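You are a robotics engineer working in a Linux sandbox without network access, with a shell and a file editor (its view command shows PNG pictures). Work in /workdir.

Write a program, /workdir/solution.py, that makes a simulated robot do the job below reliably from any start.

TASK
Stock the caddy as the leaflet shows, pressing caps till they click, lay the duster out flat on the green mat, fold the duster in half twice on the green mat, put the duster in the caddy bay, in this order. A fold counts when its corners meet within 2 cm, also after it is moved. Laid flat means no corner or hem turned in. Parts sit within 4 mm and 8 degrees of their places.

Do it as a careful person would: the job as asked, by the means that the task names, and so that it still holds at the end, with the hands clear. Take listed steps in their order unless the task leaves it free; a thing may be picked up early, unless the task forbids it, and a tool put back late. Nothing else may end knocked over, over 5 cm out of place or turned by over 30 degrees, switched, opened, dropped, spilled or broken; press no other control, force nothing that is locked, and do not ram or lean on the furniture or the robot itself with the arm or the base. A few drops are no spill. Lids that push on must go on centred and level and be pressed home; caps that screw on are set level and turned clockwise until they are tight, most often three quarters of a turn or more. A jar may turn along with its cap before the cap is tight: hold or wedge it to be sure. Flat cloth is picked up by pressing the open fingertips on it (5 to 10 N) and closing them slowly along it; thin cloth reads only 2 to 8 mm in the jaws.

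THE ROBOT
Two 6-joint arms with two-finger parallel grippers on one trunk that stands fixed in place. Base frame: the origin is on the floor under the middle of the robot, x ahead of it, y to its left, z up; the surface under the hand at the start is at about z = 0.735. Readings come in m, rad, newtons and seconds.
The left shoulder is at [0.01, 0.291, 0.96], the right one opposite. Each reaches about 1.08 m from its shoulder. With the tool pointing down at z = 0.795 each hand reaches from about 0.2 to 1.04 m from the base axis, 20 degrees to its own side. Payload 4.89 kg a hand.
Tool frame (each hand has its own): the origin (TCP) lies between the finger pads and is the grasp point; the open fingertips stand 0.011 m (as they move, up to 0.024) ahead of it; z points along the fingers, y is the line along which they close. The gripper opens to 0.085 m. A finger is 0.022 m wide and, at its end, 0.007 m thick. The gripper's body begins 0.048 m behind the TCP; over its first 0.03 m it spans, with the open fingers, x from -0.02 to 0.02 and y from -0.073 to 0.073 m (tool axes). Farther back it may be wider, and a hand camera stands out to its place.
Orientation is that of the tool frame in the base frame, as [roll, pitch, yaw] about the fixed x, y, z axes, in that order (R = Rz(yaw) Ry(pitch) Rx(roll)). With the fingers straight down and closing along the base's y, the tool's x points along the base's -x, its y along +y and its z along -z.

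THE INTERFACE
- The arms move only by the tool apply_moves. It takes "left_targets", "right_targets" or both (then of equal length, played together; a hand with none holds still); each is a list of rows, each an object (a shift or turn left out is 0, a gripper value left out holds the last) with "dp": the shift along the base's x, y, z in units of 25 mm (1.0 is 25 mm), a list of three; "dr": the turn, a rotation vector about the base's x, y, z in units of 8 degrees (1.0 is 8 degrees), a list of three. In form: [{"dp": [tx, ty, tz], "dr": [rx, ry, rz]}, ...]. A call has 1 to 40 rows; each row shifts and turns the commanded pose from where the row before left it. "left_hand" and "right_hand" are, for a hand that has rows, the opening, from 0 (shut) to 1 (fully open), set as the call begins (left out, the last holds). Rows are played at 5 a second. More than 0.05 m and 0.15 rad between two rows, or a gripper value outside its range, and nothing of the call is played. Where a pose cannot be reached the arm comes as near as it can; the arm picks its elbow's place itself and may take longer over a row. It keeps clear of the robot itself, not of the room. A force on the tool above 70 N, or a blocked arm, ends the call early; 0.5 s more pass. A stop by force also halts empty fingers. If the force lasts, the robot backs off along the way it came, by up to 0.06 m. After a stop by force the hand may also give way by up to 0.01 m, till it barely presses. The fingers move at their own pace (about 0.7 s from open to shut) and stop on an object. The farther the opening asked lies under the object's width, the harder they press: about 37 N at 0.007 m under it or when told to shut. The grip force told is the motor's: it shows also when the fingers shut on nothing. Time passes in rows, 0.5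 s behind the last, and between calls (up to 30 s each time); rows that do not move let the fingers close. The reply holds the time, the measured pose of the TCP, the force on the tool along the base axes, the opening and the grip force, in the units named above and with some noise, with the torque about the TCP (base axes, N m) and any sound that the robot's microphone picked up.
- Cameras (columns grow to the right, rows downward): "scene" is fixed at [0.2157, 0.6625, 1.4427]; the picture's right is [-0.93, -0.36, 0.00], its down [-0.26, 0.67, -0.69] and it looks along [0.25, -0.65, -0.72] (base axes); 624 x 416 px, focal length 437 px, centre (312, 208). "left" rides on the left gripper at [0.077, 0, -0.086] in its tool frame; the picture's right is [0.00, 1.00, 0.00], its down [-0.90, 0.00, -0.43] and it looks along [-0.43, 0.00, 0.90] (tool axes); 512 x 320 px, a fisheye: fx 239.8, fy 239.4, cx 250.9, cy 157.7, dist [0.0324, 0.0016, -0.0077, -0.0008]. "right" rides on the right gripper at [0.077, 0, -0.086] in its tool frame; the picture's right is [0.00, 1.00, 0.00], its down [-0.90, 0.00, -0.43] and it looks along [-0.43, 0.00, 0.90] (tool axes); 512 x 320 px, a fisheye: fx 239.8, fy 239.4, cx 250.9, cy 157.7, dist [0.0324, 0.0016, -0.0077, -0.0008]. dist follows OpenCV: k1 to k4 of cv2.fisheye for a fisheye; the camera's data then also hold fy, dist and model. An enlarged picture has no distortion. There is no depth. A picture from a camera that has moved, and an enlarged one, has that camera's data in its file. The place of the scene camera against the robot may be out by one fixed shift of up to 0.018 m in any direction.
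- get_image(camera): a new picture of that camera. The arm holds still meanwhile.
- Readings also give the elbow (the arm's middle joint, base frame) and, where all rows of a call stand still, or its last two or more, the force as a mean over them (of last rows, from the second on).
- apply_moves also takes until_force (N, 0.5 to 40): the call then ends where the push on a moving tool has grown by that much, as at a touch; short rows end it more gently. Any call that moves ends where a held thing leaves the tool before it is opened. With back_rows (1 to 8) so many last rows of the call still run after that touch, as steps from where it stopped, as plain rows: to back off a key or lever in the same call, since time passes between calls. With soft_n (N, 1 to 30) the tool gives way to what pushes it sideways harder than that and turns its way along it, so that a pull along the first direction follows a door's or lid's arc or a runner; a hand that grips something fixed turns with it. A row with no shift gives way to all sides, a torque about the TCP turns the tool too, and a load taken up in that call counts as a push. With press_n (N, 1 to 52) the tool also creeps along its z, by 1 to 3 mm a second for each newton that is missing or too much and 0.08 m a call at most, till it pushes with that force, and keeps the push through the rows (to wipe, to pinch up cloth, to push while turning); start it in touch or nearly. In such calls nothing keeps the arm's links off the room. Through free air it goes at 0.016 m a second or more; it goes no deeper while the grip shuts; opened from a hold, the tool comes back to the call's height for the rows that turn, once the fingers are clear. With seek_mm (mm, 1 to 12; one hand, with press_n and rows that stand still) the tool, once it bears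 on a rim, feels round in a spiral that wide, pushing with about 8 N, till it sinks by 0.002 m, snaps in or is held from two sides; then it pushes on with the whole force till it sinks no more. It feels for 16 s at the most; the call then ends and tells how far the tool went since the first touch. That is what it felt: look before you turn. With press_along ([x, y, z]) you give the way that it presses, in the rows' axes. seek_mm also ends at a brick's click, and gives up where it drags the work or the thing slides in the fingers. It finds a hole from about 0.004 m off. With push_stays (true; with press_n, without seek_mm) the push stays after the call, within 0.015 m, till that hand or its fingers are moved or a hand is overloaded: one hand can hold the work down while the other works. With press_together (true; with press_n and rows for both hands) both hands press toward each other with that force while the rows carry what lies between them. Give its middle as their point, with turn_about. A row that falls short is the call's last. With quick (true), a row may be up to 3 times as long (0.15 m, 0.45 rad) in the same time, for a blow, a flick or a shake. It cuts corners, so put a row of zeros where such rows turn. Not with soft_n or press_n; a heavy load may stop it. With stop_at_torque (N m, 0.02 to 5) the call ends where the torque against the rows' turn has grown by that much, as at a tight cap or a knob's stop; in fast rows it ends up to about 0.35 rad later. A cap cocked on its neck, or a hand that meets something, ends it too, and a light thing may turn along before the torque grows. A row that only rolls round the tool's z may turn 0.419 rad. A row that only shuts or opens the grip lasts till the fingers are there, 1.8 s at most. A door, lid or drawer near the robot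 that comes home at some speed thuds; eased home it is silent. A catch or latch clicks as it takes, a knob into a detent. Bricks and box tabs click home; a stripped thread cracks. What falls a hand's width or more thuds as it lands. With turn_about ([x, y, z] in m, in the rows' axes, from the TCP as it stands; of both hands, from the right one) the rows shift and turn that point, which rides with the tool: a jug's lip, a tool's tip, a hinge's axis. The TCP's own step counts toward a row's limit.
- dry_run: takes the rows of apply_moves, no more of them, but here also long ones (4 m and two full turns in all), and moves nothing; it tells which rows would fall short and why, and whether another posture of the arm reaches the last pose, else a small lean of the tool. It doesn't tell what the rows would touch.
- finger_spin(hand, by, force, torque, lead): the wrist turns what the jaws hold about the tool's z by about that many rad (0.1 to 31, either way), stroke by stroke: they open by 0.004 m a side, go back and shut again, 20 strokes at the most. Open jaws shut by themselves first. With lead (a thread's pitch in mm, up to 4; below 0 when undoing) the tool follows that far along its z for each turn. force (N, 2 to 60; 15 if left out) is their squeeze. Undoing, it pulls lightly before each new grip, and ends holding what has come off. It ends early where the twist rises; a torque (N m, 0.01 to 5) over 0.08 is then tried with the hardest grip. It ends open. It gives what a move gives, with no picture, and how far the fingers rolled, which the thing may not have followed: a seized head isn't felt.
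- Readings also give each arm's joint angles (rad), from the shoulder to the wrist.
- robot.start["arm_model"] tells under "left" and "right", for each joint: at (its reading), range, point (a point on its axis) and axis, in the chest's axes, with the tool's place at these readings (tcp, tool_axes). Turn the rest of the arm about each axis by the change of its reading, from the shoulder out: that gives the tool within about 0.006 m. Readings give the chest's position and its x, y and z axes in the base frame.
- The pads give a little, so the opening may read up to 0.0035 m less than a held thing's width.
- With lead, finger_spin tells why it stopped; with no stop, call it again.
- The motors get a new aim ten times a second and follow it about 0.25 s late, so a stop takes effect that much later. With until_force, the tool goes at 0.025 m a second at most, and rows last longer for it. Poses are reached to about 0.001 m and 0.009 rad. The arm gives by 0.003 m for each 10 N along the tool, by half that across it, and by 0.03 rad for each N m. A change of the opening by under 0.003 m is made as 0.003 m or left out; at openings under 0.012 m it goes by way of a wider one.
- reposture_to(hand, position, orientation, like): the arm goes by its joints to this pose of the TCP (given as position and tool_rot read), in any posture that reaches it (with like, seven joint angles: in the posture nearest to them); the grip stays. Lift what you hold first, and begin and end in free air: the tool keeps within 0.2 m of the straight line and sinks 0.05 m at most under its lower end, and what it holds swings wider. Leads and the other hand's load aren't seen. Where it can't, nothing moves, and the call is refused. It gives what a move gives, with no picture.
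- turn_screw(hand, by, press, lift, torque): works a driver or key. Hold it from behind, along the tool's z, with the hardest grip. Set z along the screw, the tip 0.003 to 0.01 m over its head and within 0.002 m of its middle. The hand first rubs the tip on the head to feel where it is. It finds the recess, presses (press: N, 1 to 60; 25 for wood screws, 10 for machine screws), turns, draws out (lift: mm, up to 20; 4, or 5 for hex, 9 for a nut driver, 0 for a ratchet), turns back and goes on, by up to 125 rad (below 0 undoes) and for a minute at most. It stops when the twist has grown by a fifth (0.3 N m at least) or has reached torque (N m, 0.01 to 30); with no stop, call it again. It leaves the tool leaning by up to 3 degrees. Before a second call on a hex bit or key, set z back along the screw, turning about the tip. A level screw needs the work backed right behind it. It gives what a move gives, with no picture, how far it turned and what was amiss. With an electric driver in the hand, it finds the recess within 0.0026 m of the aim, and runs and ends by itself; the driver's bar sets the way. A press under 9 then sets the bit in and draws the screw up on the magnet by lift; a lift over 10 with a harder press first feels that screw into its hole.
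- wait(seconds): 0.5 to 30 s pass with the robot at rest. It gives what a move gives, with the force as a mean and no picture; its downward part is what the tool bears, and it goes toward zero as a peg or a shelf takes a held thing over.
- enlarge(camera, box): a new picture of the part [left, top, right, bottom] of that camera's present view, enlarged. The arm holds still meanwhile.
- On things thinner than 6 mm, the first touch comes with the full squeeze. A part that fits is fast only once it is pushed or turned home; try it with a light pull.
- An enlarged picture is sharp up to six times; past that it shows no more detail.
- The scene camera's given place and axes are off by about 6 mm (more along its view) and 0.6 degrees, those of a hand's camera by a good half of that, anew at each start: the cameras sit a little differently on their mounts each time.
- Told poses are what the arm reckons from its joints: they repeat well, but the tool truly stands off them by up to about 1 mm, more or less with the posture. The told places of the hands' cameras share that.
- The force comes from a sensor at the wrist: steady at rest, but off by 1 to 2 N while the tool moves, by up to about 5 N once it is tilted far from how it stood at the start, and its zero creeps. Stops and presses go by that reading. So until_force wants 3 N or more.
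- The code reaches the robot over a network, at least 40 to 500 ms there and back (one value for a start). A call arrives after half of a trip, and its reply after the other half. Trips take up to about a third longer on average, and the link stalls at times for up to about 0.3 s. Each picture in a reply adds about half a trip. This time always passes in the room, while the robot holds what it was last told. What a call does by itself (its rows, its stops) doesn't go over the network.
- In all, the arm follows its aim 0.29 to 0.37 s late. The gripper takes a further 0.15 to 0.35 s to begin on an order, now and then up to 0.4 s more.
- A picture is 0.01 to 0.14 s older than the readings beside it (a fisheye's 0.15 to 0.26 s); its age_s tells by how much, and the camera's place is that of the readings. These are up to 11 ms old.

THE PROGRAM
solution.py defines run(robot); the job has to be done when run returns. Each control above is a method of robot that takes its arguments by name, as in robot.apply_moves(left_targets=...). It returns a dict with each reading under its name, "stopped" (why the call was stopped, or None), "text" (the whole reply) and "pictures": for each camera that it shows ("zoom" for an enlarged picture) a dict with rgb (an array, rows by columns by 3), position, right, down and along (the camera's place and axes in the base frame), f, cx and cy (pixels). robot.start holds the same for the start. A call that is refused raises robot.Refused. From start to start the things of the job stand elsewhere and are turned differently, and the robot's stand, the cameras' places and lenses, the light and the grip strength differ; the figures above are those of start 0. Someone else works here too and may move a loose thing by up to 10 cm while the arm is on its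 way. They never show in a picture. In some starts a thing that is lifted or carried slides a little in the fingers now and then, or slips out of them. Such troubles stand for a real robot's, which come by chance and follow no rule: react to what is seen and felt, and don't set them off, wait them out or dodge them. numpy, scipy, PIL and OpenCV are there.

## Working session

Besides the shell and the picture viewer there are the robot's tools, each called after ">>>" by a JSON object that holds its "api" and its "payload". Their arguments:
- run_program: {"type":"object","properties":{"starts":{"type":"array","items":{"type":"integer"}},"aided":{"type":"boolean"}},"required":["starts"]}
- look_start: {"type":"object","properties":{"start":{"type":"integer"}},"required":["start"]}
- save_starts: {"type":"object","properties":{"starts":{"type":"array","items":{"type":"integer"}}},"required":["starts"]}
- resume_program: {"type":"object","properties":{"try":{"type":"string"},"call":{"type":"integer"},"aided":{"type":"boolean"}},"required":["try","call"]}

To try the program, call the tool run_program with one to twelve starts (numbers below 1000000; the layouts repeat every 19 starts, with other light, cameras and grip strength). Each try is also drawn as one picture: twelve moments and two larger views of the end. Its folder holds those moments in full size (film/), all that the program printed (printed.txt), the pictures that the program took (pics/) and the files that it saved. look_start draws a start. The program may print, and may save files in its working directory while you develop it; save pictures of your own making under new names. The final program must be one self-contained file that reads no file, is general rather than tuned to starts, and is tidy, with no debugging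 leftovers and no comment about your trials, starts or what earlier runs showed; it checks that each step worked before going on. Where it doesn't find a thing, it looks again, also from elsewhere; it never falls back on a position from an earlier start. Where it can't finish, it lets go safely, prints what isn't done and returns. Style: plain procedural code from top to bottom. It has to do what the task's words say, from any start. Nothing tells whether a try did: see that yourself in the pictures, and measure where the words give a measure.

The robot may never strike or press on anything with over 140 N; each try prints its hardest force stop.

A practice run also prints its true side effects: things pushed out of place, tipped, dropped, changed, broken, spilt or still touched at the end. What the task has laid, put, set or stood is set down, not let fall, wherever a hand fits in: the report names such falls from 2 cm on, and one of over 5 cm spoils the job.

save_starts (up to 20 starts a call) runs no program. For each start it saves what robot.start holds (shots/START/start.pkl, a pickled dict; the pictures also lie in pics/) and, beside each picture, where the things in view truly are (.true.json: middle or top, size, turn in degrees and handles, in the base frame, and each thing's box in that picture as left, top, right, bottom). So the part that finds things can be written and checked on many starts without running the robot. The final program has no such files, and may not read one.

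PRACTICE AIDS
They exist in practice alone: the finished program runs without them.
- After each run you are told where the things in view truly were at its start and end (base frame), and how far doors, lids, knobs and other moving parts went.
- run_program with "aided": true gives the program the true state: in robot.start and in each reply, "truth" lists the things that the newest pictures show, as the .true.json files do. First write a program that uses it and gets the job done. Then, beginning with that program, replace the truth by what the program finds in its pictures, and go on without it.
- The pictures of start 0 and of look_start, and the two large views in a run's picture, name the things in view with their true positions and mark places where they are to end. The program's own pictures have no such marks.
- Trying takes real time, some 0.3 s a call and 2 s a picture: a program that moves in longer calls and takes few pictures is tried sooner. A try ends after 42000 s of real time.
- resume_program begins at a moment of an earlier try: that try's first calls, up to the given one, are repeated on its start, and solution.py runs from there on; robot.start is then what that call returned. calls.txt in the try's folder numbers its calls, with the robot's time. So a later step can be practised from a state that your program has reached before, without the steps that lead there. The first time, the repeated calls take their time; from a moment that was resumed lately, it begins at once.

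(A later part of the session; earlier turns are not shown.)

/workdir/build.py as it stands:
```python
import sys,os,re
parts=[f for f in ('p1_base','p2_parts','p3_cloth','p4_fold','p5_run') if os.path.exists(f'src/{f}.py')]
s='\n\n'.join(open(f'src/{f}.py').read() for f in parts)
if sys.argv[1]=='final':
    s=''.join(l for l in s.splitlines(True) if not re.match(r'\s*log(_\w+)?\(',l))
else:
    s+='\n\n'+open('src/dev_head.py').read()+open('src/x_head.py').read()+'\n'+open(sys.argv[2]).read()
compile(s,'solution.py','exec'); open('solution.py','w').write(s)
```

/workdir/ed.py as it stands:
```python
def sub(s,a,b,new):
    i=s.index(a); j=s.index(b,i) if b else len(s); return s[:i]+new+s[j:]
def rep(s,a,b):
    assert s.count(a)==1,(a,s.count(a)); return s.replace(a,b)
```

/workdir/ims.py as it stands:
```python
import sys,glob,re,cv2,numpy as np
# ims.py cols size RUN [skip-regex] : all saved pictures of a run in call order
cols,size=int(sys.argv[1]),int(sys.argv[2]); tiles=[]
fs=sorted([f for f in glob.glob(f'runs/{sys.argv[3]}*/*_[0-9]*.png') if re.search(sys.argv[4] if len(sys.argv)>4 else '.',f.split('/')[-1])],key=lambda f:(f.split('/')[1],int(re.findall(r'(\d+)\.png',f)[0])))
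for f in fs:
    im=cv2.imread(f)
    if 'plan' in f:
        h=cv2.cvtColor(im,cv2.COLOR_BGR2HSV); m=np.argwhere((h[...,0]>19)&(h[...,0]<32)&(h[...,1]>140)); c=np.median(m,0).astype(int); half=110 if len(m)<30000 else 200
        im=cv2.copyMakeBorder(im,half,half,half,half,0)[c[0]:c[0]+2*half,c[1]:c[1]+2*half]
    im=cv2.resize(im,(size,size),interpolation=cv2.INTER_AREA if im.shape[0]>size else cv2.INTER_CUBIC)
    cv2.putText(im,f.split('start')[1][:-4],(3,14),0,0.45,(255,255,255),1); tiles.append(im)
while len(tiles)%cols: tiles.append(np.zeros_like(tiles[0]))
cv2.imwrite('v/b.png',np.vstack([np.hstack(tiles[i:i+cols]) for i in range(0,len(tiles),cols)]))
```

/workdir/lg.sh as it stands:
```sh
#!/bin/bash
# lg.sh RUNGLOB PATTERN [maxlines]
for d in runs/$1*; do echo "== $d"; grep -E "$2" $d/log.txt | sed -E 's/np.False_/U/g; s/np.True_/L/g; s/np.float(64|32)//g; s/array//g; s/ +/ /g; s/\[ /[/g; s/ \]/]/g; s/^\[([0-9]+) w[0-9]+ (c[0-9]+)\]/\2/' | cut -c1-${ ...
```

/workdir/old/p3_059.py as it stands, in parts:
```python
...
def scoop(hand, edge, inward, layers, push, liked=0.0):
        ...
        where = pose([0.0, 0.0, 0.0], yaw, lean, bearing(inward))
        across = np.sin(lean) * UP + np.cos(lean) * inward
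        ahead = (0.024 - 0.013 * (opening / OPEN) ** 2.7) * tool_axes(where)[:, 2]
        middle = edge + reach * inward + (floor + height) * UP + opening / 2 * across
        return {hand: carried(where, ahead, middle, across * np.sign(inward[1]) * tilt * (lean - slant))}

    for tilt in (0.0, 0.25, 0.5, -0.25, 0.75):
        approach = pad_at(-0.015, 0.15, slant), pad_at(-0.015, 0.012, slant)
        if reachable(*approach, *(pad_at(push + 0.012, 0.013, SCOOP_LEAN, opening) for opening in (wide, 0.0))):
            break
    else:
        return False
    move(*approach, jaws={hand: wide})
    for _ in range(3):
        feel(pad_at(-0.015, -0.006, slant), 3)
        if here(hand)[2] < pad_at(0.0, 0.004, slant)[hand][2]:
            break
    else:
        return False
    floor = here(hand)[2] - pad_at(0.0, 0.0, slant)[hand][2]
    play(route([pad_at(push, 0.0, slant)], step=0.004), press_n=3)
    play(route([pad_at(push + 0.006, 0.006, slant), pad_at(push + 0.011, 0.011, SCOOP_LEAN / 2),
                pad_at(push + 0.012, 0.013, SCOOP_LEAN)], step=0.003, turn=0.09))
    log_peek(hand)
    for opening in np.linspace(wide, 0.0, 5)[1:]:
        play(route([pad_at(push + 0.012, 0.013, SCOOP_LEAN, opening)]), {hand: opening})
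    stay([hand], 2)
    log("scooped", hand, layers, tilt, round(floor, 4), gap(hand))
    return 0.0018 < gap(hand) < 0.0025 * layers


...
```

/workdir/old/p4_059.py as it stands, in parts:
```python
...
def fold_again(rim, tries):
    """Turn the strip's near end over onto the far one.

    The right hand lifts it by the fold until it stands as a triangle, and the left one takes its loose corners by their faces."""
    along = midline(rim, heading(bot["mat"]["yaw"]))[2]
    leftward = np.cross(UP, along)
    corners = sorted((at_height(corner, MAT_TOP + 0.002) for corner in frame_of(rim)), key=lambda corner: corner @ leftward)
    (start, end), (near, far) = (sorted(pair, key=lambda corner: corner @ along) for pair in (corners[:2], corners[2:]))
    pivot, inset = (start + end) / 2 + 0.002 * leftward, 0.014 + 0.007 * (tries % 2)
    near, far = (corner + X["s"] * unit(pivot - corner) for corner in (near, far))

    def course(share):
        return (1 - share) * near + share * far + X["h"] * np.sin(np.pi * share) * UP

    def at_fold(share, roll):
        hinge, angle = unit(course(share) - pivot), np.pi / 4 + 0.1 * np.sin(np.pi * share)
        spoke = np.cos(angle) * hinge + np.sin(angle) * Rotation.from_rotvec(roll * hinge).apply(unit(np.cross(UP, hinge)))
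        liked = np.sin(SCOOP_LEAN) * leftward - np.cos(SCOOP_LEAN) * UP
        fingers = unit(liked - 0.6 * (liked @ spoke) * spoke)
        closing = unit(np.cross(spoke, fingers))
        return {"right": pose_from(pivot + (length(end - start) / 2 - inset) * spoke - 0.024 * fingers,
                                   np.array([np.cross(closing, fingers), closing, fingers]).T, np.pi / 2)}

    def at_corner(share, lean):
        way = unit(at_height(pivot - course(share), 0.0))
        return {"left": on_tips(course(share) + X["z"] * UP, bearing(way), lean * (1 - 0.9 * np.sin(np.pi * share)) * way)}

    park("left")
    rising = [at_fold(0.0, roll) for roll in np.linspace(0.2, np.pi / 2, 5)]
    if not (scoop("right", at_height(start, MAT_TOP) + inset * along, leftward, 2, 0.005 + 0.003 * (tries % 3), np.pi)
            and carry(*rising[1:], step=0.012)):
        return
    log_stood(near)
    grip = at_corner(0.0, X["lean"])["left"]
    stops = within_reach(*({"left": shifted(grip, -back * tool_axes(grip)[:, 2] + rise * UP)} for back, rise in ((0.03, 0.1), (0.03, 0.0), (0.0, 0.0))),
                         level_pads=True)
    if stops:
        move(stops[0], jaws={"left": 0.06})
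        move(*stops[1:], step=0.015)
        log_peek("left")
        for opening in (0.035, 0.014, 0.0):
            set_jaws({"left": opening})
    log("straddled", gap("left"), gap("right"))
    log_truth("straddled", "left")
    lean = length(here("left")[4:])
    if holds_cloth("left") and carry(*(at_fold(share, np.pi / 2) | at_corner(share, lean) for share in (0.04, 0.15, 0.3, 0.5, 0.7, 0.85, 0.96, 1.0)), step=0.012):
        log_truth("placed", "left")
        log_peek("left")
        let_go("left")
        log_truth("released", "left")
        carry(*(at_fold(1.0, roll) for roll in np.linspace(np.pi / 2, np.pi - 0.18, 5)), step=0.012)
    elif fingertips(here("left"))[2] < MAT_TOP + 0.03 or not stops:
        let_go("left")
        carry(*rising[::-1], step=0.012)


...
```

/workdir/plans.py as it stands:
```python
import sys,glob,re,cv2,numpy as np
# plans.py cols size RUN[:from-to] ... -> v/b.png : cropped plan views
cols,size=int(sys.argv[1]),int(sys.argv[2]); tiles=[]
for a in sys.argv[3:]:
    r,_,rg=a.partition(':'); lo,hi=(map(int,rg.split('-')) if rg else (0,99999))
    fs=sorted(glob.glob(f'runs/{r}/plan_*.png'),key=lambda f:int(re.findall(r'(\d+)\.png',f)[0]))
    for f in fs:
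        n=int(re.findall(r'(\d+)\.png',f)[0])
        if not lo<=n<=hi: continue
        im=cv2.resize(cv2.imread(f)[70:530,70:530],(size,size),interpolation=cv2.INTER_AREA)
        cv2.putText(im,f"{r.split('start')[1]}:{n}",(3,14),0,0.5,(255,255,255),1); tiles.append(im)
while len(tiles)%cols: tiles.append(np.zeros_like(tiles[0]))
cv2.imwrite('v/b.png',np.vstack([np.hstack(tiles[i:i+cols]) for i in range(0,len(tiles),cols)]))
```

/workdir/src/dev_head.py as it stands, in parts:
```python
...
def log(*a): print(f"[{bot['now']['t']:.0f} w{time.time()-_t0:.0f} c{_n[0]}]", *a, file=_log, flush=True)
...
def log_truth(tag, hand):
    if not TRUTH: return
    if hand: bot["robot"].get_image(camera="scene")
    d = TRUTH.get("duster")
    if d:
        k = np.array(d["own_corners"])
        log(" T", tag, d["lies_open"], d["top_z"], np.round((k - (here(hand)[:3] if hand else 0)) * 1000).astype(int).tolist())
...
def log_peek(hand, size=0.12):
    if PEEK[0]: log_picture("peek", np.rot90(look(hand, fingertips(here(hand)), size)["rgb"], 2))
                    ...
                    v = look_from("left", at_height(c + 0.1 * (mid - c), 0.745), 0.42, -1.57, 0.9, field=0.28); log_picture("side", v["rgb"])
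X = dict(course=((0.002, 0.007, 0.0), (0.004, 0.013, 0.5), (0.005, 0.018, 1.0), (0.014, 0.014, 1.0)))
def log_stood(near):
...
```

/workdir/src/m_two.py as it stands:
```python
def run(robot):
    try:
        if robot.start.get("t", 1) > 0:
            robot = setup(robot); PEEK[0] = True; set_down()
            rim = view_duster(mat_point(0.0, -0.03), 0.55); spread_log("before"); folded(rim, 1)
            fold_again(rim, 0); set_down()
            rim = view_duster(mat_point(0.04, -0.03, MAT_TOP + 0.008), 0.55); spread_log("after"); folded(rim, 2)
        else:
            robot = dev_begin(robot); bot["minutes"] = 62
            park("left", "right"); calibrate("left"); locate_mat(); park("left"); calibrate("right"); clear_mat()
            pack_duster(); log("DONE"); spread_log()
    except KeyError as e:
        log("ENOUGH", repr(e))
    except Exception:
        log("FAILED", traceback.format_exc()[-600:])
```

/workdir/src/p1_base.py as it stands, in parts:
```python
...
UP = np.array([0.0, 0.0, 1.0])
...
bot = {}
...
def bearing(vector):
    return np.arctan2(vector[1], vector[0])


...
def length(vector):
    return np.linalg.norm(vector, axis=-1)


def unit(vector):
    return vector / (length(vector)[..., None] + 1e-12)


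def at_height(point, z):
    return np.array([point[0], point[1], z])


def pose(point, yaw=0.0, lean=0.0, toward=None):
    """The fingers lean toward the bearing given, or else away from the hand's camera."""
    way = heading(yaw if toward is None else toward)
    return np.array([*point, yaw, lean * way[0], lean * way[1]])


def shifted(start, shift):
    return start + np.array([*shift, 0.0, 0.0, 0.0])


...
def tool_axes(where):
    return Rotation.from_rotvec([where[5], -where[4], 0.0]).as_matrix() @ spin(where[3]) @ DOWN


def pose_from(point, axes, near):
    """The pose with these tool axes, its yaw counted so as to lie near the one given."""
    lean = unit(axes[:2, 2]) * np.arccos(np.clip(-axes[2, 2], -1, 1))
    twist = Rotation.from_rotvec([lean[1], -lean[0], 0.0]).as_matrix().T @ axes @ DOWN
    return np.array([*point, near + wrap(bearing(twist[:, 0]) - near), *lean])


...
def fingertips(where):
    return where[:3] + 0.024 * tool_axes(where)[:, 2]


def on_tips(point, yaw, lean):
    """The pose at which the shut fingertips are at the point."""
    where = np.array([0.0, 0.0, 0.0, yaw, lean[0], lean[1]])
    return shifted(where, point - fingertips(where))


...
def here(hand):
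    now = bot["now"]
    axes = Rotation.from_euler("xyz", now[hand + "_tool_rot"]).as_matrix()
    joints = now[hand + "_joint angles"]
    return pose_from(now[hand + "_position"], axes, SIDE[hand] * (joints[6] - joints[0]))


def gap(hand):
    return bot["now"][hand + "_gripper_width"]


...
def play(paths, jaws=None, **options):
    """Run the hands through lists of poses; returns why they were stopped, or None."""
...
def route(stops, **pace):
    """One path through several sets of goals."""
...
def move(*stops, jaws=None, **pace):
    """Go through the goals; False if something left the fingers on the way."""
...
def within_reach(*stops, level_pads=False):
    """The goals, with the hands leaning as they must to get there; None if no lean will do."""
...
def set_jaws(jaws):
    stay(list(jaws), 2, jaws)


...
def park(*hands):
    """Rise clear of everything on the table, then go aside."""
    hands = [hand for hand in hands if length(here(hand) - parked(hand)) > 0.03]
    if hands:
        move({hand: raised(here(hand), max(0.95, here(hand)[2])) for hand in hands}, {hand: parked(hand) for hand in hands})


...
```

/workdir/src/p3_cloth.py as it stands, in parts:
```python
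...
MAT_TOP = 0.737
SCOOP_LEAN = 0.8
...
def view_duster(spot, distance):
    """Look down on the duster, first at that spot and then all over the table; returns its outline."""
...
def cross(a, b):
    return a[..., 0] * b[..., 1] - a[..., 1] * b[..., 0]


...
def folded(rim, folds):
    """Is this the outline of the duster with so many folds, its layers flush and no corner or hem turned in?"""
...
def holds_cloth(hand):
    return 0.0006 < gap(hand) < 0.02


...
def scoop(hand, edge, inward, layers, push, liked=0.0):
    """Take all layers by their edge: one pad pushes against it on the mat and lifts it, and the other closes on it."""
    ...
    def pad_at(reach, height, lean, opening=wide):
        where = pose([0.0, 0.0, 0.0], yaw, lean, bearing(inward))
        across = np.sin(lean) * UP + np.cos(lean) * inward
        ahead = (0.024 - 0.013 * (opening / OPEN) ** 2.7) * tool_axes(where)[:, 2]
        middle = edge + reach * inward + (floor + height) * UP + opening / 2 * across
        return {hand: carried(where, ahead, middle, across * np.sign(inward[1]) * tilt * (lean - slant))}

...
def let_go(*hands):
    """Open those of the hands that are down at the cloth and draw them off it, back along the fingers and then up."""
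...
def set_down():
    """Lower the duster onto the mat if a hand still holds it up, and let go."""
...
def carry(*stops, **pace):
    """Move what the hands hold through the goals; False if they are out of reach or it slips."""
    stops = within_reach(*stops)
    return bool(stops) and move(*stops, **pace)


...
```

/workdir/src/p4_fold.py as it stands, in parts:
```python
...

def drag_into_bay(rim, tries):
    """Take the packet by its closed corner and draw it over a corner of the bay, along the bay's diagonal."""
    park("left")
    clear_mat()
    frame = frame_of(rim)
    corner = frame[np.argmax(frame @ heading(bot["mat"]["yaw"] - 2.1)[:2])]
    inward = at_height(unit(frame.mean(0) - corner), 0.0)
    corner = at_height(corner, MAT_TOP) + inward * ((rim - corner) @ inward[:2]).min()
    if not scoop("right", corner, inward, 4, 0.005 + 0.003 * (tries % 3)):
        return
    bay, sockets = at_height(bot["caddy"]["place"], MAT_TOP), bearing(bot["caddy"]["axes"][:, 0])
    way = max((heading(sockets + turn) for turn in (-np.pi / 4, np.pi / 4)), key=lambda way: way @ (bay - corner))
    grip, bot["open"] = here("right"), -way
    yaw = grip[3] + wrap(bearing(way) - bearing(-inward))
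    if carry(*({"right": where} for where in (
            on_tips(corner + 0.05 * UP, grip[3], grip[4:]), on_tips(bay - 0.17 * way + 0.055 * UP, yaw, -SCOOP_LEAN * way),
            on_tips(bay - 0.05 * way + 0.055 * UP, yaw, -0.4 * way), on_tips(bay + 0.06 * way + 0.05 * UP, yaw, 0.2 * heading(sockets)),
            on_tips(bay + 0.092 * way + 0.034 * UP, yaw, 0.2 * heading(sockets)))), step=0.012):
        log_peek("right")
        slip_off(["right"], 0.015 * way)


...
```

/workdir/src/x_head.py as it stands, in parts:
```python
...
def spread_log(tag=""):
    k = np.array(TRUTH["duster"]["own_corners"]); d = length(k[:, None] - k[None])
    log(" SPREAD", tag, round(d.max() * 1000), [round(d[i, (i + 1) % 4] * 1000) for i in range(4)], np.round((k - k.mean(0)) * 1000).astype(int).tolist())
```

View /workdir/v/b.png

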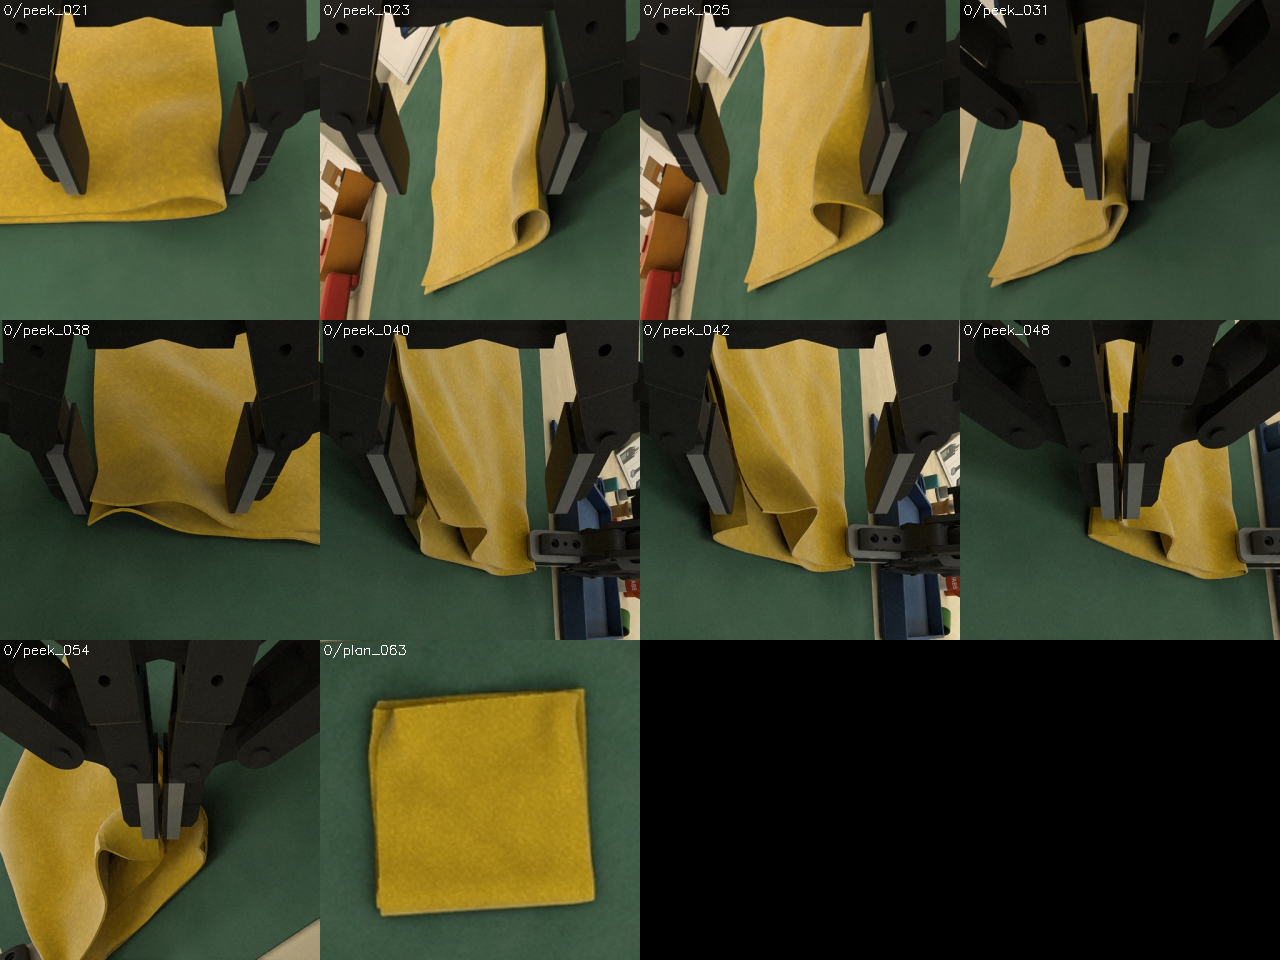

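```bash
cd /workdir && python3 - <<'E'
import cv2,numpy as np
t=[cv2.resize(cv2.imread(f'runs/062_start0/peek_0{n}.png')[190:420,80:310],(440,440),interpolation=cv2.INTER_CUBIC) for n in (38,40,42)]
im=np.hstack(t); cv2.imwrite('v/b.png',(255*(im/255.)**0.7).astype(np.uint8))
E
```

```text
(no output)
```

View /workdir/v/b.png

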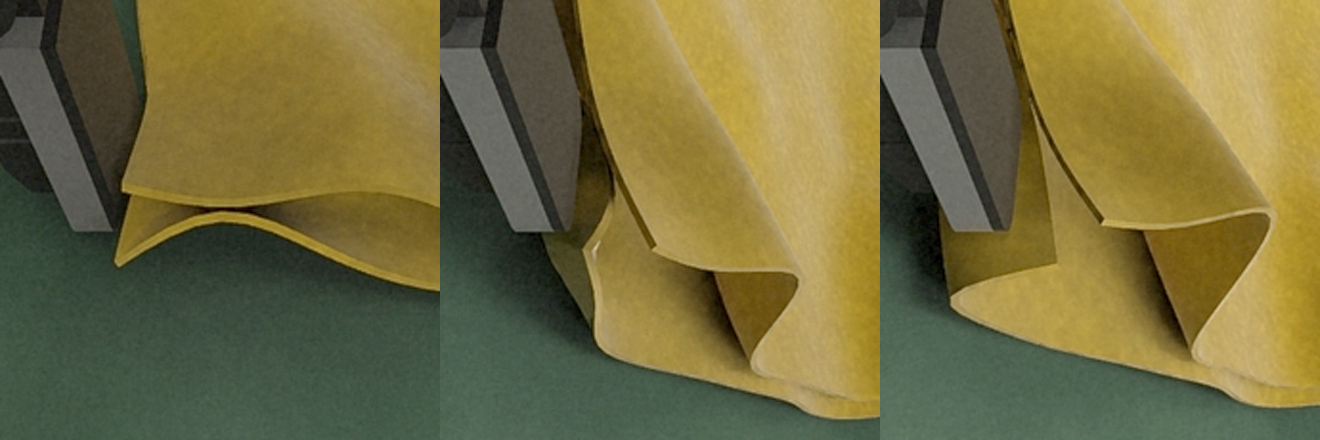

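```bash
cd /workdir
python3 - <<'E'
from ed import *
s=open('old/p3_059.py').read()
s=rep(s,"""    play(route([pad_at(push + 0.006, 0.006, slant), pad_at(push + 0.011, 0.011, SCOOP_LEAN / 2),
                pad_at(push + 0.012, 0.013, SCOOP_LEAN)], step=0.003, turn=0.09))
    log_peek(hand)
""","""    play(route([pad_at(push + 0.003, 0.006, slant), pad_at(push + 0.005, 0.011, SCOOP_LEAN / 2),
                pad_at(push + 0.006, 0.013, SCOOP_LEAN)], step=0.003, turn=0.09))
""")
s=s.replace("push + 0.012, 0.013","push + 0.006, 0.013")
open('src/p3_cloth.py','w').write(s)
s=open('old/p4_059.py').read()
s=sub(s,"    pivot, inset = (start + end)","def drag_into_bay",'''    pivot, inset = (start + end) / 2 + 0.002 * leftward, 0.014 + 0.007 * (tries % 2)

    def at_fold(angle, roll):
        turn = Rotation.from_rotvec(roll * (np.sin(angle) * leftward - np.cos(angle) * along))
        spoke, liked = turn.apply(-along), np.sin(SCOOP_LEAN) * leftward - np.cos(SCOOP_LEAN) * UP
        fingers = unit(liked - 0.6 * (liked @ spoke) * spoke)
        closing = unit(np.cross(spoke, fingers))
        return {"right": pose_from(pivot + (length(end - start) / 2 - inset) * spoke + X["in"] * roll / np.pi * leftward - 0.024 * fingers,
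                                   np.array([np.cross(closing, fingers), closing, fingers]).T, np.pi / 2)}

    def at_hem(angle, roll, spot):
        turn = Rotation.from_rotvec(roll * (np.sin(angle) * leftward - np.cos(angle) * along))
        return {"left": on_tips(pivot + turn.apply(near - spot[0] * leftward + spot[1] * along - pivot),
                                bearing(turn.apply(-leftward)), X["lean"] * turn.apply(along))}

    park("left")
    rising = [at_fold(np.pi / 4, roll) for roll in np.linspace(0.2, np.pi / 2, 5)]
    if not (scoop("right", at_height(start, MAT_TOP) + inset * along, leftward, 2, 0.005 + 0.003 * (tries % 3), np.pi)
            and carry(*rising[1:], step=0.012)):
        return
    log_truth("stood", "right")
    grip = at_hem(np.pi / 4, np.pi / 2, X["take"])["left"]
    stops = within_reach(*({"left": shifted(grip, -back * tool_axes(grip)[:, 2] + rise * UP)} for back, rise in ((0.03, 0.1), (0.03, 0.0), (0.0, 0.0))),
                         level_pads=True)
    if stops:
        move(stops[0], jaws={"left": 0.06})
        move(*stops[1:], step=0.015)
        for opening in (0.035, 0.014, 0.0):
            set_jaws({"left": opening})
    log("straddled", gap("left"), gap("right"))
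    log_truth("straddled", "left")
    log_peek("left")
    course = ((0.95, 1.57), (1.25, 1.57), (1.57, 1.7), (1.57, 2.1), (1.57, 2.5), (1.57, 2.8), (1.57, 2.99))
    if holds_cloth("left") and carry(*(at_fold(*stop) | at_hem(*stop, X["put"]) for stop in course), step=0.012):
        log_truth("placed", "left")
        log_peek("left")
    elif fingertips(here("left"))[2] < MAT_TOP + 0.03 or not stops:
        let_go("left")
        carry(*rising[::-1], step=0.012)


''')
open('src/p4_fold.py','w').write(s)
s=open('src/dev_head.py').read()
s=sub(s,'X = dict(',None,'X = {"take": (0.045, 0.019), "put": (0.036, 0.016), "lean": 0.65, "in": 0.005}\n')
open('src/dev_head.py','w').write(s)
E
python3 build.py dev src/m_two.py
```

```text
(no output)
```

>>> {"api": "resume_program", "payload": {"try": "046_start0", "call": 215, "aided": true}}

```text
start 0: the program ran to its end; ended at 459 s after 51 calls; force stops 0; side effects: none; picture: runs/063_start0/film.png
truly, at the start (base frame, m): cleaning caddy middle [0.417, -0.156, 0.748], turned -88.0 degrees; cleaner bottle middle [0.706, -0.31, 0.779], turned -120.0 degrees; swab tube middle [0.391, -0.35, 0.77], turned -94.0 degrees; dusting brush middle [0.513, -0.306, 0.775], turned -5.0 degrees; air blower middle [0.398, -0.481, 0.787], turned 50.0 degrees; bottle cap middle [0.591, -0.359, 0.747], turned 0.0 degrees; tube cap middle [0.521, -0.357, 0.745], turned -156.0 degrees; brush cap middle [0.323, -0.324, 0.749], turned 140.0 degrees; duster middle [0.694, -0.178, 0.755], its own corners [[0.612, -0.231, 0.739], [0.607, -0.146, 0.741], [0.744, -0.201, 0.755], [0.746, -0.27, 0.736]], 21% lying open; green mat top [0.458, 0.171, 0.737], turned -86.0 degrees; caddy bay top [0.393, -0.156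, 0.741], turned -88.0 degrees; radio housing middle [0.563, -0.574, 0.795], turned -86.0 degrees; short antenna middle [0.628, -0.499, 0.784], turned 94.0 degrees; channel knob middle [0.46, -0.531, 0.745], turned 94.0 degrees; antenna holder middle [0.628, -0.499, 0.747], turned -86.0 degrees; volume knob middle [0.435, -0.612, 0.743], turned 94.0 degrees
truly, at the end (base frame, m): cleaning caddy middle [0.417, -0.156, 0.748], turned -88.0 degrees; cleaner bottle middle [0.706, -0.31, 0.779], turned -120.0 degrees; swab tube middle [0.391, -0.35, 0.77], turned -94.0 degrees; dusting brush middle [0.513, -0.306, 0.775], turned -5.0 degrees; air blower middle [0.398, -0.481, 0.787], turned 50.0 degrees; bottle cap middle [0.591, -0.359, 0.747], turned 0.0 degrees; tube cap middle [0.521, -0.357, 0.745], turned -156.0 degrees; brush cap middle [0.323, -0.324, 0.749], turned 140.0 degrees; duster middle [0.567, 0.131, 0.742], its own corners [[0.636, 0.208, 0.747], [0.636, 0.203, 0.739], [0.616, 0.201, 0.748], [0.617, 0.199, 0.745]], 27% lying open; green mat top [0.458, 0.171, 0.737], turned -86.0 degrees; caddy bay top [0.393, -0.156, 0.741], turned -88.0 degrees; radio housing middle [0.563, -0.574, 0.795], turned -86.0 degrees; short antenna middle [0.628, -0.499, 0.784], turned 94.0 degrees; channel knob middle [0.46, -0.531, 0.745], turned 94.0 degrees; antenna holder middle [0.628, -0.499, 0.747], turned -86.0 degrees; volume knob middle [0.435, -0.612, 0.743], turned 94.0 degrees
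truly, parts that move: spares carton right top flap turns from 90 (shut) to 0 (open) degrees: -0 at the start, -0 to -0 on the way, -0 at the end; spares carton back top flap turns from 90 (shut) to 0 (open) degrees: 0 at the start, 0 to 0 on the way, 0 at the end; spares carton right wall turns from 90 (shut) to 0 (open) degrees: 2 at the start, 2 to 2 on the way, 2 at the end; spares carton back wall turns from 90 (shut) to 0 (open) degrees: 178 at the start, 178 to 178 on the way, 178 at the end
```

```bash
cd /workdir; W=200 ./lg.sh 063 . | tail -n +5; python3 ims.py 3 380 063 'peek|plan_0[3-9]'
```

```text
c26 scooped right 2 0.0 0.0004 0.0021
c29 T stood 0.41 0.847 [[-88, 83, -110], [-78, 86, -99], [207, 100, -99], [201, 101, -105]]
c30 DRY left hand would fall short: row 3, 4 (row 3: the arm would meet the robot's body; short by 0.031 m and 0.0 rad; another posture of the arm r
c36 straddled 0.0024 0.0021
c37 T straddled 0.4 0.847 [[-28, 20, -38], [-15, 23, -29], [263, 38, -29], [260, 36, -34]]
c41 T placed 0.24 0.778 [[-17, 41, -7], [-11, 35, -17], [-7, 29, -26], [-7, 27, -31]]
c51 T view 0.27 0.76 [[636, 208, 747], [636, 203, 739], [616, 201, 748], [617, 199, 745]]
c51 SPREAD after 22 [9, 22, 4, 21] [[10, 5, 2], [10, 0, -6], [-10, -2, 3], [-9, -4, 0]]
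c51 folded? 2 share 0.26 [0. 0. 4. 6.] [2. 2. 9. 6.] -1 7
```

View /workdir/v/b.png

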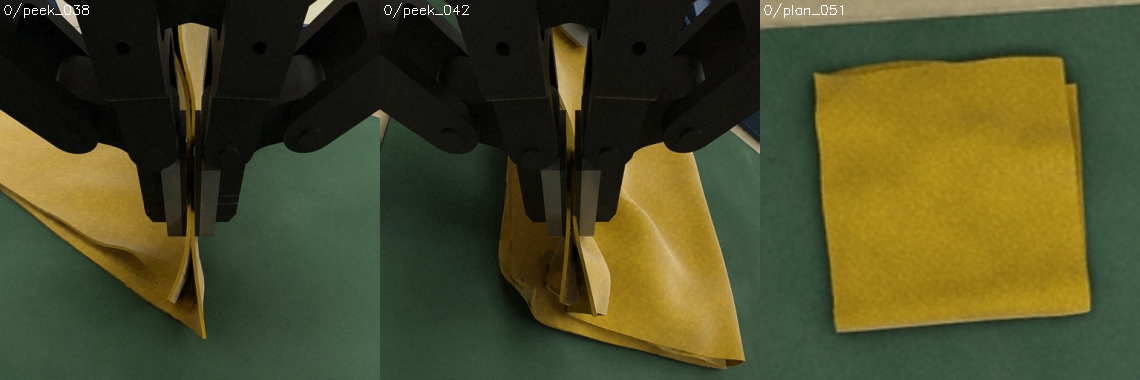

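```bash
cd /workdir
python3 - <<'E'
from ed import *
s=open('src/p4_fold.py').read()
s=sub(s,"    def at_hem(","    park(\"left\")\n    rising",'''    def at_hem(angle, roll, spot, lean):
        turn = Rotation.from_rotvec(roll * (np.sin(angle) * leftward - np.cos(angle) * along))
        return {"left": on_tips(pivot + turn.apply(near - spot[0] * leftward + spot[1] * along - pivot),
                                bearing(turn.apply(-leftward)), lean[0] * along + lean[1] * leftward)}

''')
s=rep(s,'X["take"])','X["take"], (0.28, -0.28))')
s=sub(s,"    course = ((0.95","    elif fingertips",'''    course = ((0.95, 1.57, (0.2, -0.2)), (1.25, 1.57, (0.1, -0.1)), (1.57, 1.7, (0.0, 0.0)), (1.57, 2.1, (-0.2, 0.0)),
              (1.57, 2.5, (-0.3, 0.05)), (1.57, 2.8, (-0.3, 0.15)), (1.57, 3.01, (-0.3, 0.2)))
    if holds_cloth("left") and carry(*(at_fold(angle, roll) | at_hem(angle, roll, X["put"], lean) for angle, roll, lean in course), step=0.012):
        log_truth("placed", "left")
        log_peek("left")
        set_jaws({"left": 0.06})
        log_truth("released", "left")
        move({"left": shifted(here("left"), 0.05 * UP)}, {"left": pose(at_height(here("left") + 0.06 * np.eye(6)[1], 0.92), here("left")[3])}, step=0.02)
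        log_truth("released", "right")
''')
open('src/p4_fold.py','w').write(s)
s=open('src/dev_head.py').read()
s=sub(s,'X = {',None,'X = {"take": (0.042, 0.012), "put": (0.039, 0.023), "in": 0.0}\n')
open('src/dev_head.py','w').write(s)
s=open('src/m_two.py').read()
s=rep(s,"""spread_log("after"); folded(rim, 2)\n""","""spread_log("after"); folded(rim, 2)
            globals()["clear_mat"] = lambda: None
            drag_into_bay(rim, 0); set_down()
            rim = view_duster(at_height(bot["caddy"]["place"], MAT_TOP + 0.012), 0.42); spread_log("bay"); folded(rim, 2)
""")
open('src/m_two.py','w').write(s)
E
python3 build.py dev src/m_two.py
```

```text
(no output)
```

>>> {"api": "resume_program", "payload": {"try": "046_start0", "call": 215, "aided": true}}

```text
start 0: the program ran to its end; ended at 520 s after 82 calls; force stops 0; side effects: none; picture: runs/064_start0/film.png
truly, at the start (base frame, m): cleaning caddy middle [0.417, -0.156, 0.748], turned -88.0 degrees; cleaner bottle middle [0.706, -0.31, 0.779], turned -120.0 degrees; swab tube middle [0.391, -0.35, 0.77], turned -94.0 degrees; dusting brush middle [0.513, -0.306, 0.775], turned -5.0 degrees; air blower middle [0.398, -0.481, 0.787], turned 50.0 degrees; bottle cap middle [0.591, -0.359, 0.747], turned 0.0 degrees; tube cap middle [0.521, -0.357, 0.745], turned -156.0 degrees; brush cap middle [0.323, -0.324, 0.749], turned 140.0 degrees; duster middle [0.694, -0.178, 0.755], its own corners [[0.612, -0.231, 0.739], [0.607, -0.146, 0.741], [0.744, -0.201, 0.755], [0.746, -0.27, 0.736]], 21% lying open; green mat top [0.458, 0.171, 0.737], turned -86.0 degrees; caddy bay top [0.393, -0.156, 0.741], turned -88.0 degrees; radio housing middle [0.563, -0.574, 0.795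], turned -86.0 degrees; short antenna middle [0.628, -0.499, 0.784], turned 94.0 degrees; channel knob middle [0.46, -0.531, 0.745], turned 94.0 degrees; antenna holder middle [0.628, -0.499, 0.747], turned -86.0 degrees; volume knob middle [0.435, -0.612, 0.743], turned 94.0 degrees
truly, at the end (base frame, m): cleaning caddy middle [0.417, -0.156, 0.748], turned -88.0 degrees; cleaner bottle middle [0.706, -0.31, 0.779], turned -120.0 degrees; swab tube middle [0.391, -0.35, 0.77], turned -94.0 degrees; dusting brush middle [0.513, -0.306, 0.775], turned -5.0 degrees; air blower middle [0.398, -0.481, 0.787], turned 50.0 degrees; bottle cap middle [0.591, -0.359, 0.747], turned 0.0 degrees; tube cap middle [0.521, -0.357, 0.745], turned -156.0 degrees; brush cap middle [0.323, -0.324, 0.749], turned 140.0 degrees; duster middle [0.411, -0.159, 0.746], its own corners [[0.352, -0.085, 0.752], [0.36, -0.075, 0.745], [0.346, -0.09, 0.755], [0.345, -0.092, 0.751]], 26% lying open; green mat top [0.458, 0.171, 0.737], turned -86.0 degrees; caddy bay top [0.393, -0.156, 0.741], turned -88.0 degrees; red tape gun middle [0.407, 0.482, 0.764], turned 14.0 degrees; spares carton right top flap middle [0.468, 0.703, 0.74], turned to -0.0 degrees (shut 90.0, open 0.0); spares carton back top flap middle [0.47, 0.738, 0.747], turned to 0.0 degrees (shut 90.0, open 0.0); spares carton right wall middle [0.378, 0.697, 0.74], turned to 2.0 degrees (shut 90.0, open 0.0); spares carton back wall middle [0.376, 0.732, 0.747], turned to 178.0 degrees (shut 90.0, open 0.0)
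truly, parts that move: spares carton right top flap turns from 90 (shut) to 0 (open) degrees: -0 at the start, -0 to -0 on the way, -0 at the end; spares carton back top flap turns from 90 (shut) to 0 (open) degrees: 0 at the start, 0 to 0 on the way, 0 at the end; spares carton right wall turns from 90 (shut) to 0 (open) degrees: 2 at the start, 2 to 2 on the way, 2 at the end; spares carton back wall turns from 90 (shut) to 0 (open) degrees: 178 at the start, 178 to 178 on the way, 178 at the end
```

```bash
cd /workdir; W=150 ./lg.sh 064 . | tail -n +5; python3 ims.py 5 280 064 'peek|plan_0[3-9]'
```

```text
c26 scooped right 2 0.0 0.0002 0.0021
c29 T stood 0.41 0.848 [[-90, 86, -107], [-79, 87, -97], [205, 102, -99], [199, 103, -105]]
c35 straddled 0.0024 0.0021
c36 T straddled 0.41 0.848 [[-22, 13, -39], [-10, 15, -29], [272, 29, -31], [266, 30, -37]]
c40 T placed 0.26 0.771 [[-16, 41, -13], [-4, 31, -15], [9, 36, -26], [7, 38, -31]]
c43 T released 0.27 0.762 [[18, 35, -17], [23, 26, -20], [10, 38, -26], [8, 39, -31]]
c45 T released 0.27 0.762 [[13, 149, -22], [17, 143, -36], [1, 154, -25], [-1, 155, -29]]
c54 T view 0.26 0.755 [[631, 192, 752], [635, 185, 739], [619, 197, 750], [617, 198, 746]]
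c54 SPREAD after 23 [15, 23, 5, 16] [[6, -1, 5], [10, -8, -8], [-6, 4, 3], [-8, 5, -1]]
c54 folded? 2 share 0.26 [0. 2. 4. 6.] [1. 5. 1. 12.] -2 10
c65 scooped right 4 0.0 0.0004 0.0024
c82 T view 0.26 0.763 [[352, -85, 752], [360, -75, 745], [346, -90, 755], [345, -92, 751]]
c82 SPREAD bay 23 [15, 23, 5, 10] [[1, 0, 1], [9, 10, -6], [-5, -5, 4], [-6, -7, 0]]
c82 folded? 2 share 0.24 [-8. -5. 3. 4.] [1. 1. 6. 18.] -4 12
```

View /workdir/v/b.png

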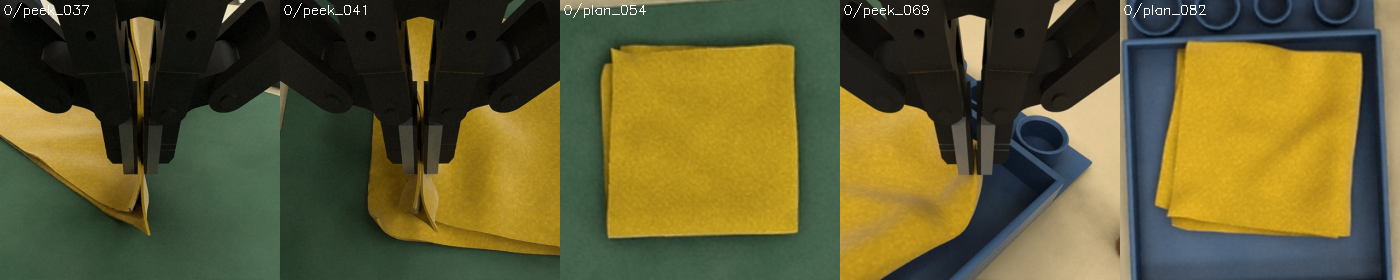

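```bash
cd /workdir && python3 - <<'E'
from ed import *
s=open('src/dev_head.py').read()
s=sub(s,'X = {',None,'X = {"take": (0.044, 0.014), "put": (0.034, 0.036), "in": 0.0}\n')
open('src/dev_head.py','w').write(s)
s=open('src/p4_fold.py').read()
s=rep(s,'(length(end - start) / 2 - inset) * spoke + X["in"] * roll / np.pi * leftward','(length(end - start) / 2 - inset - 0.004 * (roll > 2)) * spoke')
open('src/p4_fold.py','w').write(s)
s=open('src/m_two.py').read()
s=rep(s,"""            globals()["clear_mat"] = lambda: None\n""","""            return\n""")
s=rep(s,"PEEK[0] = True","PEEK[0] = False")
open('src/m_two.py','w').write(s)
E
python3 build.py dev src/m_two.py
```

```text
(no output)
```

>>> {"api": "resume_program", "payload": {"try": "046_start0", "call": 215, "aided": true}}

```text
start 0: the program ran to its end; ended at 461 s after 52 calls; force stops 0; side effects: none; picture: runs/065_start0/film.png
truly, at the start (base frame, m): cleaning caddy middle [0.417, -0.156, 0.748], turned -88.0 degrees; cleaner bottle middle [0.706, -0.31, 0.779], turned -120.0 degrees; swab tube middle [0.391, -0.35, 0.77], turned -94.0 degrees; dusting brush middle [0.513, -0.306, 0.775], turned -5.0 degrees; air blower middle [0.398, -0.481, 0.787], turned 50.0 degrees; bottle cap middle [0.591, -0.359, 0.747], turned 0.0 degrees; tube cap middle [0.521, -0.357, 0.745], turned -156.0 degrees; brush cap middle [0.323, -0.324, 0.749], turned 140.0 degrees; duster middle [0.694, -0.178, 0.755], its own corners [[0.612, -0.231, 0.739], [0.607, -0.146, 0.741], [0.744, -0.201, 0.755], [0.746, -0.27, 0.736]], 21% lying open; green mat top [0.458, 0.171, 0.737], turned -86.0 degrees; caddy bay top [0.393, -0.156, 0.741], turned -88.0 degrees; radio housing middle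 [0.563, -0.574, 0.795], turned -86.0 degrees; short antenna middle [0.628, -0.499, 0.784], turned 94.0 degrees; channel knob middle [0.46, -0.531, 0.745], turned 94.0 degrees; antenna holder middle [0.628, -0.499, 0.747], turned -86.0 degrees; volume knob middle [0.435, -0.612, 0.743], turned 94.0 degrees
truly, at the end (base frame, m): cleaning caddy middle [0.417, -0.156, 0.748], turned -88.0 degrees; cleaner bottle middle [0.706, -0.31, 0.779], turned -120.0 degrees; swab tube middle [0.391, -0.35, 0.77], turned -94.0 degrees; dusting brush middle [0.513, -0.306, 0.775], turned -5.0 degrees; air blower middle [0.398, -0.481, 0.787], turned 50.0 degrees; bottle cap middle [0.591, -0.359, 0.747], turned 0.0 degrees; tube cap middle [0.521, -0.357, 0.745], turned -156.0 degrees; brush cap middle [0.323, -0.324, 0.749], turned 140.0 degrees; duster middle [0.557, 0.126, 0.742], its own corners [[0.623, 0.193, 0.752], [0.623, 0.19, 0.745], [0.617, 0.197, 0.751], [0.616, 0.197, 0.747]], 26% lying open; green mat top [0.458, 0.171, 0.737], turned -86.0 degrees; caddy bay top [0.393, -0.156, 0.741], turned -88.0 degrees; radio housing middle [0.563, -0.574, 0.795], turned -86.0 degrees; short antenna middle [0.628, -0.499, 0.784], turned 94.0 degrees; channel knob middle [0.46, -0.531, 0.745], turned 94.0 degrees; antenna holder middle [0.628, -0.499, 0.747], turned -86.0 degrees; volume knob middle [0.435, -0.612, 0.743], turned 94.0 degrees
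truly, parts that move: spares carton right top flap turns from 90 (shut) to 0 (open) degrees: -0 at the start, -0 to -0 on the way, -0 at the end; spares carton back top flap turns from 90 (shut) to 0 (open) degrees: 0 at the start, 0 to 0 on the way, 0 at the end; spares carton right wall turns from 90 (shut) to 0 (open) degrees: 2 at the start, 2 to 2 on the way, 2 at the end; spares carton back wall turns from 90 (shut) to 0 (open) degrees: 178 at the start, 178 to 178 on the way, 178 at the end
```

```bash
cd /workdir; W=150 ./lg.sh 065 . | tail -n +5; ./steps.sh 059 | cut -c1-1100
```

```text
c26 scooped right 2 0.0 0.0002 0.0021
c29 T stood 0.41 0.848 [[-90, 86, -107], [-79, 87, -97], [205, 102, -99], [199, 103, -105]]
c35 straddled 0.0024 0.0021
c36 T straddled 0.41 0.848 [[-25, 16, -39], [-12, 18, -29], [269, 32, -32], [264, 32, -37]]
c39 T placed 0.27 0.773 [[-13, 43, -11], [-8, 33, -15], [21, 36, -27], [19, 36, -32]]
c41 T released 0.26 0.767 [[22, 30, -12], [19, 27, -19], [21, 35, -27], [19, 35, -32]]
c43 T released 0.26 0.76 [[9, 150, -22], [9, 148, -29], [3, 154, -23], [2, 154, -27]]
c52 T view 0.26 0.758 [[623, 193, 752], [623, 190, 745], [617, 197, 751], [616, 197, 747]]
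c52 SPREAD after 11 [8, 11, 4, 9] [[3, -1, 3], [3, -4, -4], [-3, 3, 2], [-4, 3, -2]]
c52 folded? 2 share 0.25 [-5. 0. 3. 4.] [2. 5. 3. 7.] -2 4
13: |c89 .22 S0 p35 T.37@120 STOP129 p0 p20 sp203 L.45@169 STOP178 p20 sp267 L.7@196 |c205 .7 S0 flip p23,23 sp272 |c236 .99 S0 d5 d7 d9 |c266 .99 S0 d9 |c279 .99 S1 p23,23 |c322 .5 S2 sR23 str27 |c361 .25 S0 p23 T.32@391 p27 sp208 L.16@427 |c437 .32 S0 p39 T.27@467 p27 sp212 L.26@503 p31 sp212 L.44@530 STOP539 p0 p35 sp216 L.07@579 |c589 .31 S0 t985 w70m
14: |c85 .22 S0 p32 T.3@115 p20 sp16 L.42@151 p23 sp333 L.58@179 p0 p20 sp212 L.15@228 |c238 .49 S0 p23 T.46@268 p32 sp26 L.56@295 p35 p23 sp179 L.37@335 |c344 .37 S0 p99 T.23@376 p41 sp244 L.27@412 p35 p17 |c447 .37 S0 t940 w72m
17: |c92 .22 S0 p28 T.27@122 p28 sp155 L.51@149 p25 sp245 L.4@176 p20 sp179 L.55@203 p25 sp189 L.59@230 p20 sp248 L.42@257 p8 p39 sp156 |c301 .55 S0 p25 T.37@321 p0 p31 sp29 L.37@361 p28 sp167 L.54@388 STOP396 p20 sp227 L.51@415 p11 p20 sp162 L.45@455 p20 sp174 L.41@482 p25 sp155 |c513 .39 S0 t856 w69m
18: |c102 .17 S0 p41 T.3@132 p0 p30 sp177 L.48@172 p19 sp209 L.73@199 |c207 .73 S0 flip p22,19 sp257 |c237 1.0 S0 d15 |c252 1.0 S0 d14 |c267 1.0 S0 flip p19,22 sp264 |c297 1.01 S0 d10 d9 |c320 1.01 S1 p22,22 |c363 .5 S2 sR19 str30 |c402 .26 S0 p19 T.34@432 p22 sp202 L.31@459 p0 p22 sp193 L.29@499 p22 sp144 L.27@526 p11 |c548 .27 S0 t1090 w72m
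26: |c84 .25 S0 p26 T.3@114 p23 sp192 L.35@141 p20 sp252 L.35@168 p23 sp136 L.57@195 STOP204 p0 p23 sp219 L.47@235 p26 sp167 L.36@262 p26 sp126 |c293 .26 S0 p23 T.29@323 p23 sp339 L.54@350 p20 sp229 L.78@377 |c385 .8 S0 flip p20,23 sp255 |c415 .99 S0 d17 d5 |c436 1.0 S0 d10 |c449 1.0 S1 p23,23 |c492 .5 S2 sR26 str26 |c548 .24 S3 sR23 |c578 .24 S0 t1030 w71m
30: |c82 .18 S0 p37 T.28@112 p22 sp255 L.51@139 STOP148 p22 sp22 L.74@166 |c174 .74 S0 flip p22,22 sp264 |c204 .99 S0 d6 w11 |c223 .99 S1 p30,30 |c266 .5 S2 sR19 str30 |c321 .25 S3 sR41 DONE356 SPREAD23 t666 w36m
5: |c83 .21 S0 p41 T.26@113 p0 p27 sp171 L.57@153 STOP162 p24 sp205 L.64@180 |c192 .64 S0 flip p24,24 sp259 |c222 .99 S0 w20 |c233 1.0 S1 p27,27 |c276 .5 S2 sR109 |c295 .49 S2 sR109 |c314 .49 S2 sR53 |c333 .49 S2 sR112 |c352 .49 S0 p24 T.39@382 p41 sp264 L.5@409 STOP418 p0 p24 sp182 L.57@449 p27 sp281 L.44@476 STOP485 p20 sp203 L.76@503 |c511 .76 S0 flip p24,32 STOP526 sp295 |c538 .37 S0 p36 T.34@558 p32 sp31 L.41@585 p12 p32 sp202 L.47@625 p27 sp254 L.37@652 p27 sp182 L.77@679 |c687 .78 S0 t1264 w89m
6: |c85 .21 S0 p32 T.4@114 p27 sp263 L.36@141 p25 sp204 L.63@168 |c177 .63 S0 flip p27,27 sp258 |c207 .97 S0 d7 w20 |c226 .98 S0 d5 d12 |c248 .98 S1 p25,25 |c291 .49 S2 sR20 str92 |c332 .25 S0 p35 T.21@362 p32 sp151 L.19@398 |c408 .31 S0 p32 T.16@439 |c451 .18 S0 p47 T.27@481 p27 sp174 L.25@517 |c527 .22 S0 p47 T.33@557 p25 sp218 L.46@593 p0 p25 sp128 L.46@633 p20 sp225 L.45@669 p25 sp214 L.51@696 STOP706 p0 p15 |c732 .49 S0 t1248 w93m
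8: |c85 .21 S0 p36 T.3@114 p17 p20 sp195 L.35@154 p20 sp196 L.65@181 |c189 .66 S0 flip p17,25 |c210 .68 S0 flip p25,25 sp256 |c240 .97 S0 d12 w24 |c260 .98 S0 w16 |c270 .98 S0 flip p25,20 sp265 |c300 .99 S0 d8 d9 |c323 .99 S0 d8 d6 |c345 .99 S1 p25,25 |c388 .5 S2 sR25 str25 |c428 .25 S0 p73 T.27@458 p20 sp223 L.28@485 p28 sp178 L.21@512 |c520 .23 S0 p28 T.19@550 p28 sp189 L.21@577 |c586 .22 S0 t1093 w71m
9: |c86 .17 S0 p84 T.42@106 p0 p24 sp3 L.61@146 p24 sp236 L.5@173 p24 sp186 L.5@200 p24 sp188 L.57@227 p24 sp244 L.45@254 p0 p24 sp191 |c298 .73 S0 flip p33,20 sp25 |c328 .98 S0 d8 w19 |c348 .99 S0 d13 |c362 .99 S1 p24,24 |c405 .5 S2 sR9 |c424 .48 S0 p20 T.49@454 p33 sp247 L.44@481 p29 sp239 L.5@508 STOP517 p0 p29 sp173 L.43@548 p20 sp165 L.38@575 p20 sp156 L.33@602 p20 sp162 |c633 .6 S0 t1093 w79m
```

```bash
cd /workdir
python3 plans.py 7 200 059_start17 059_start14
```

```text
(no output)
```

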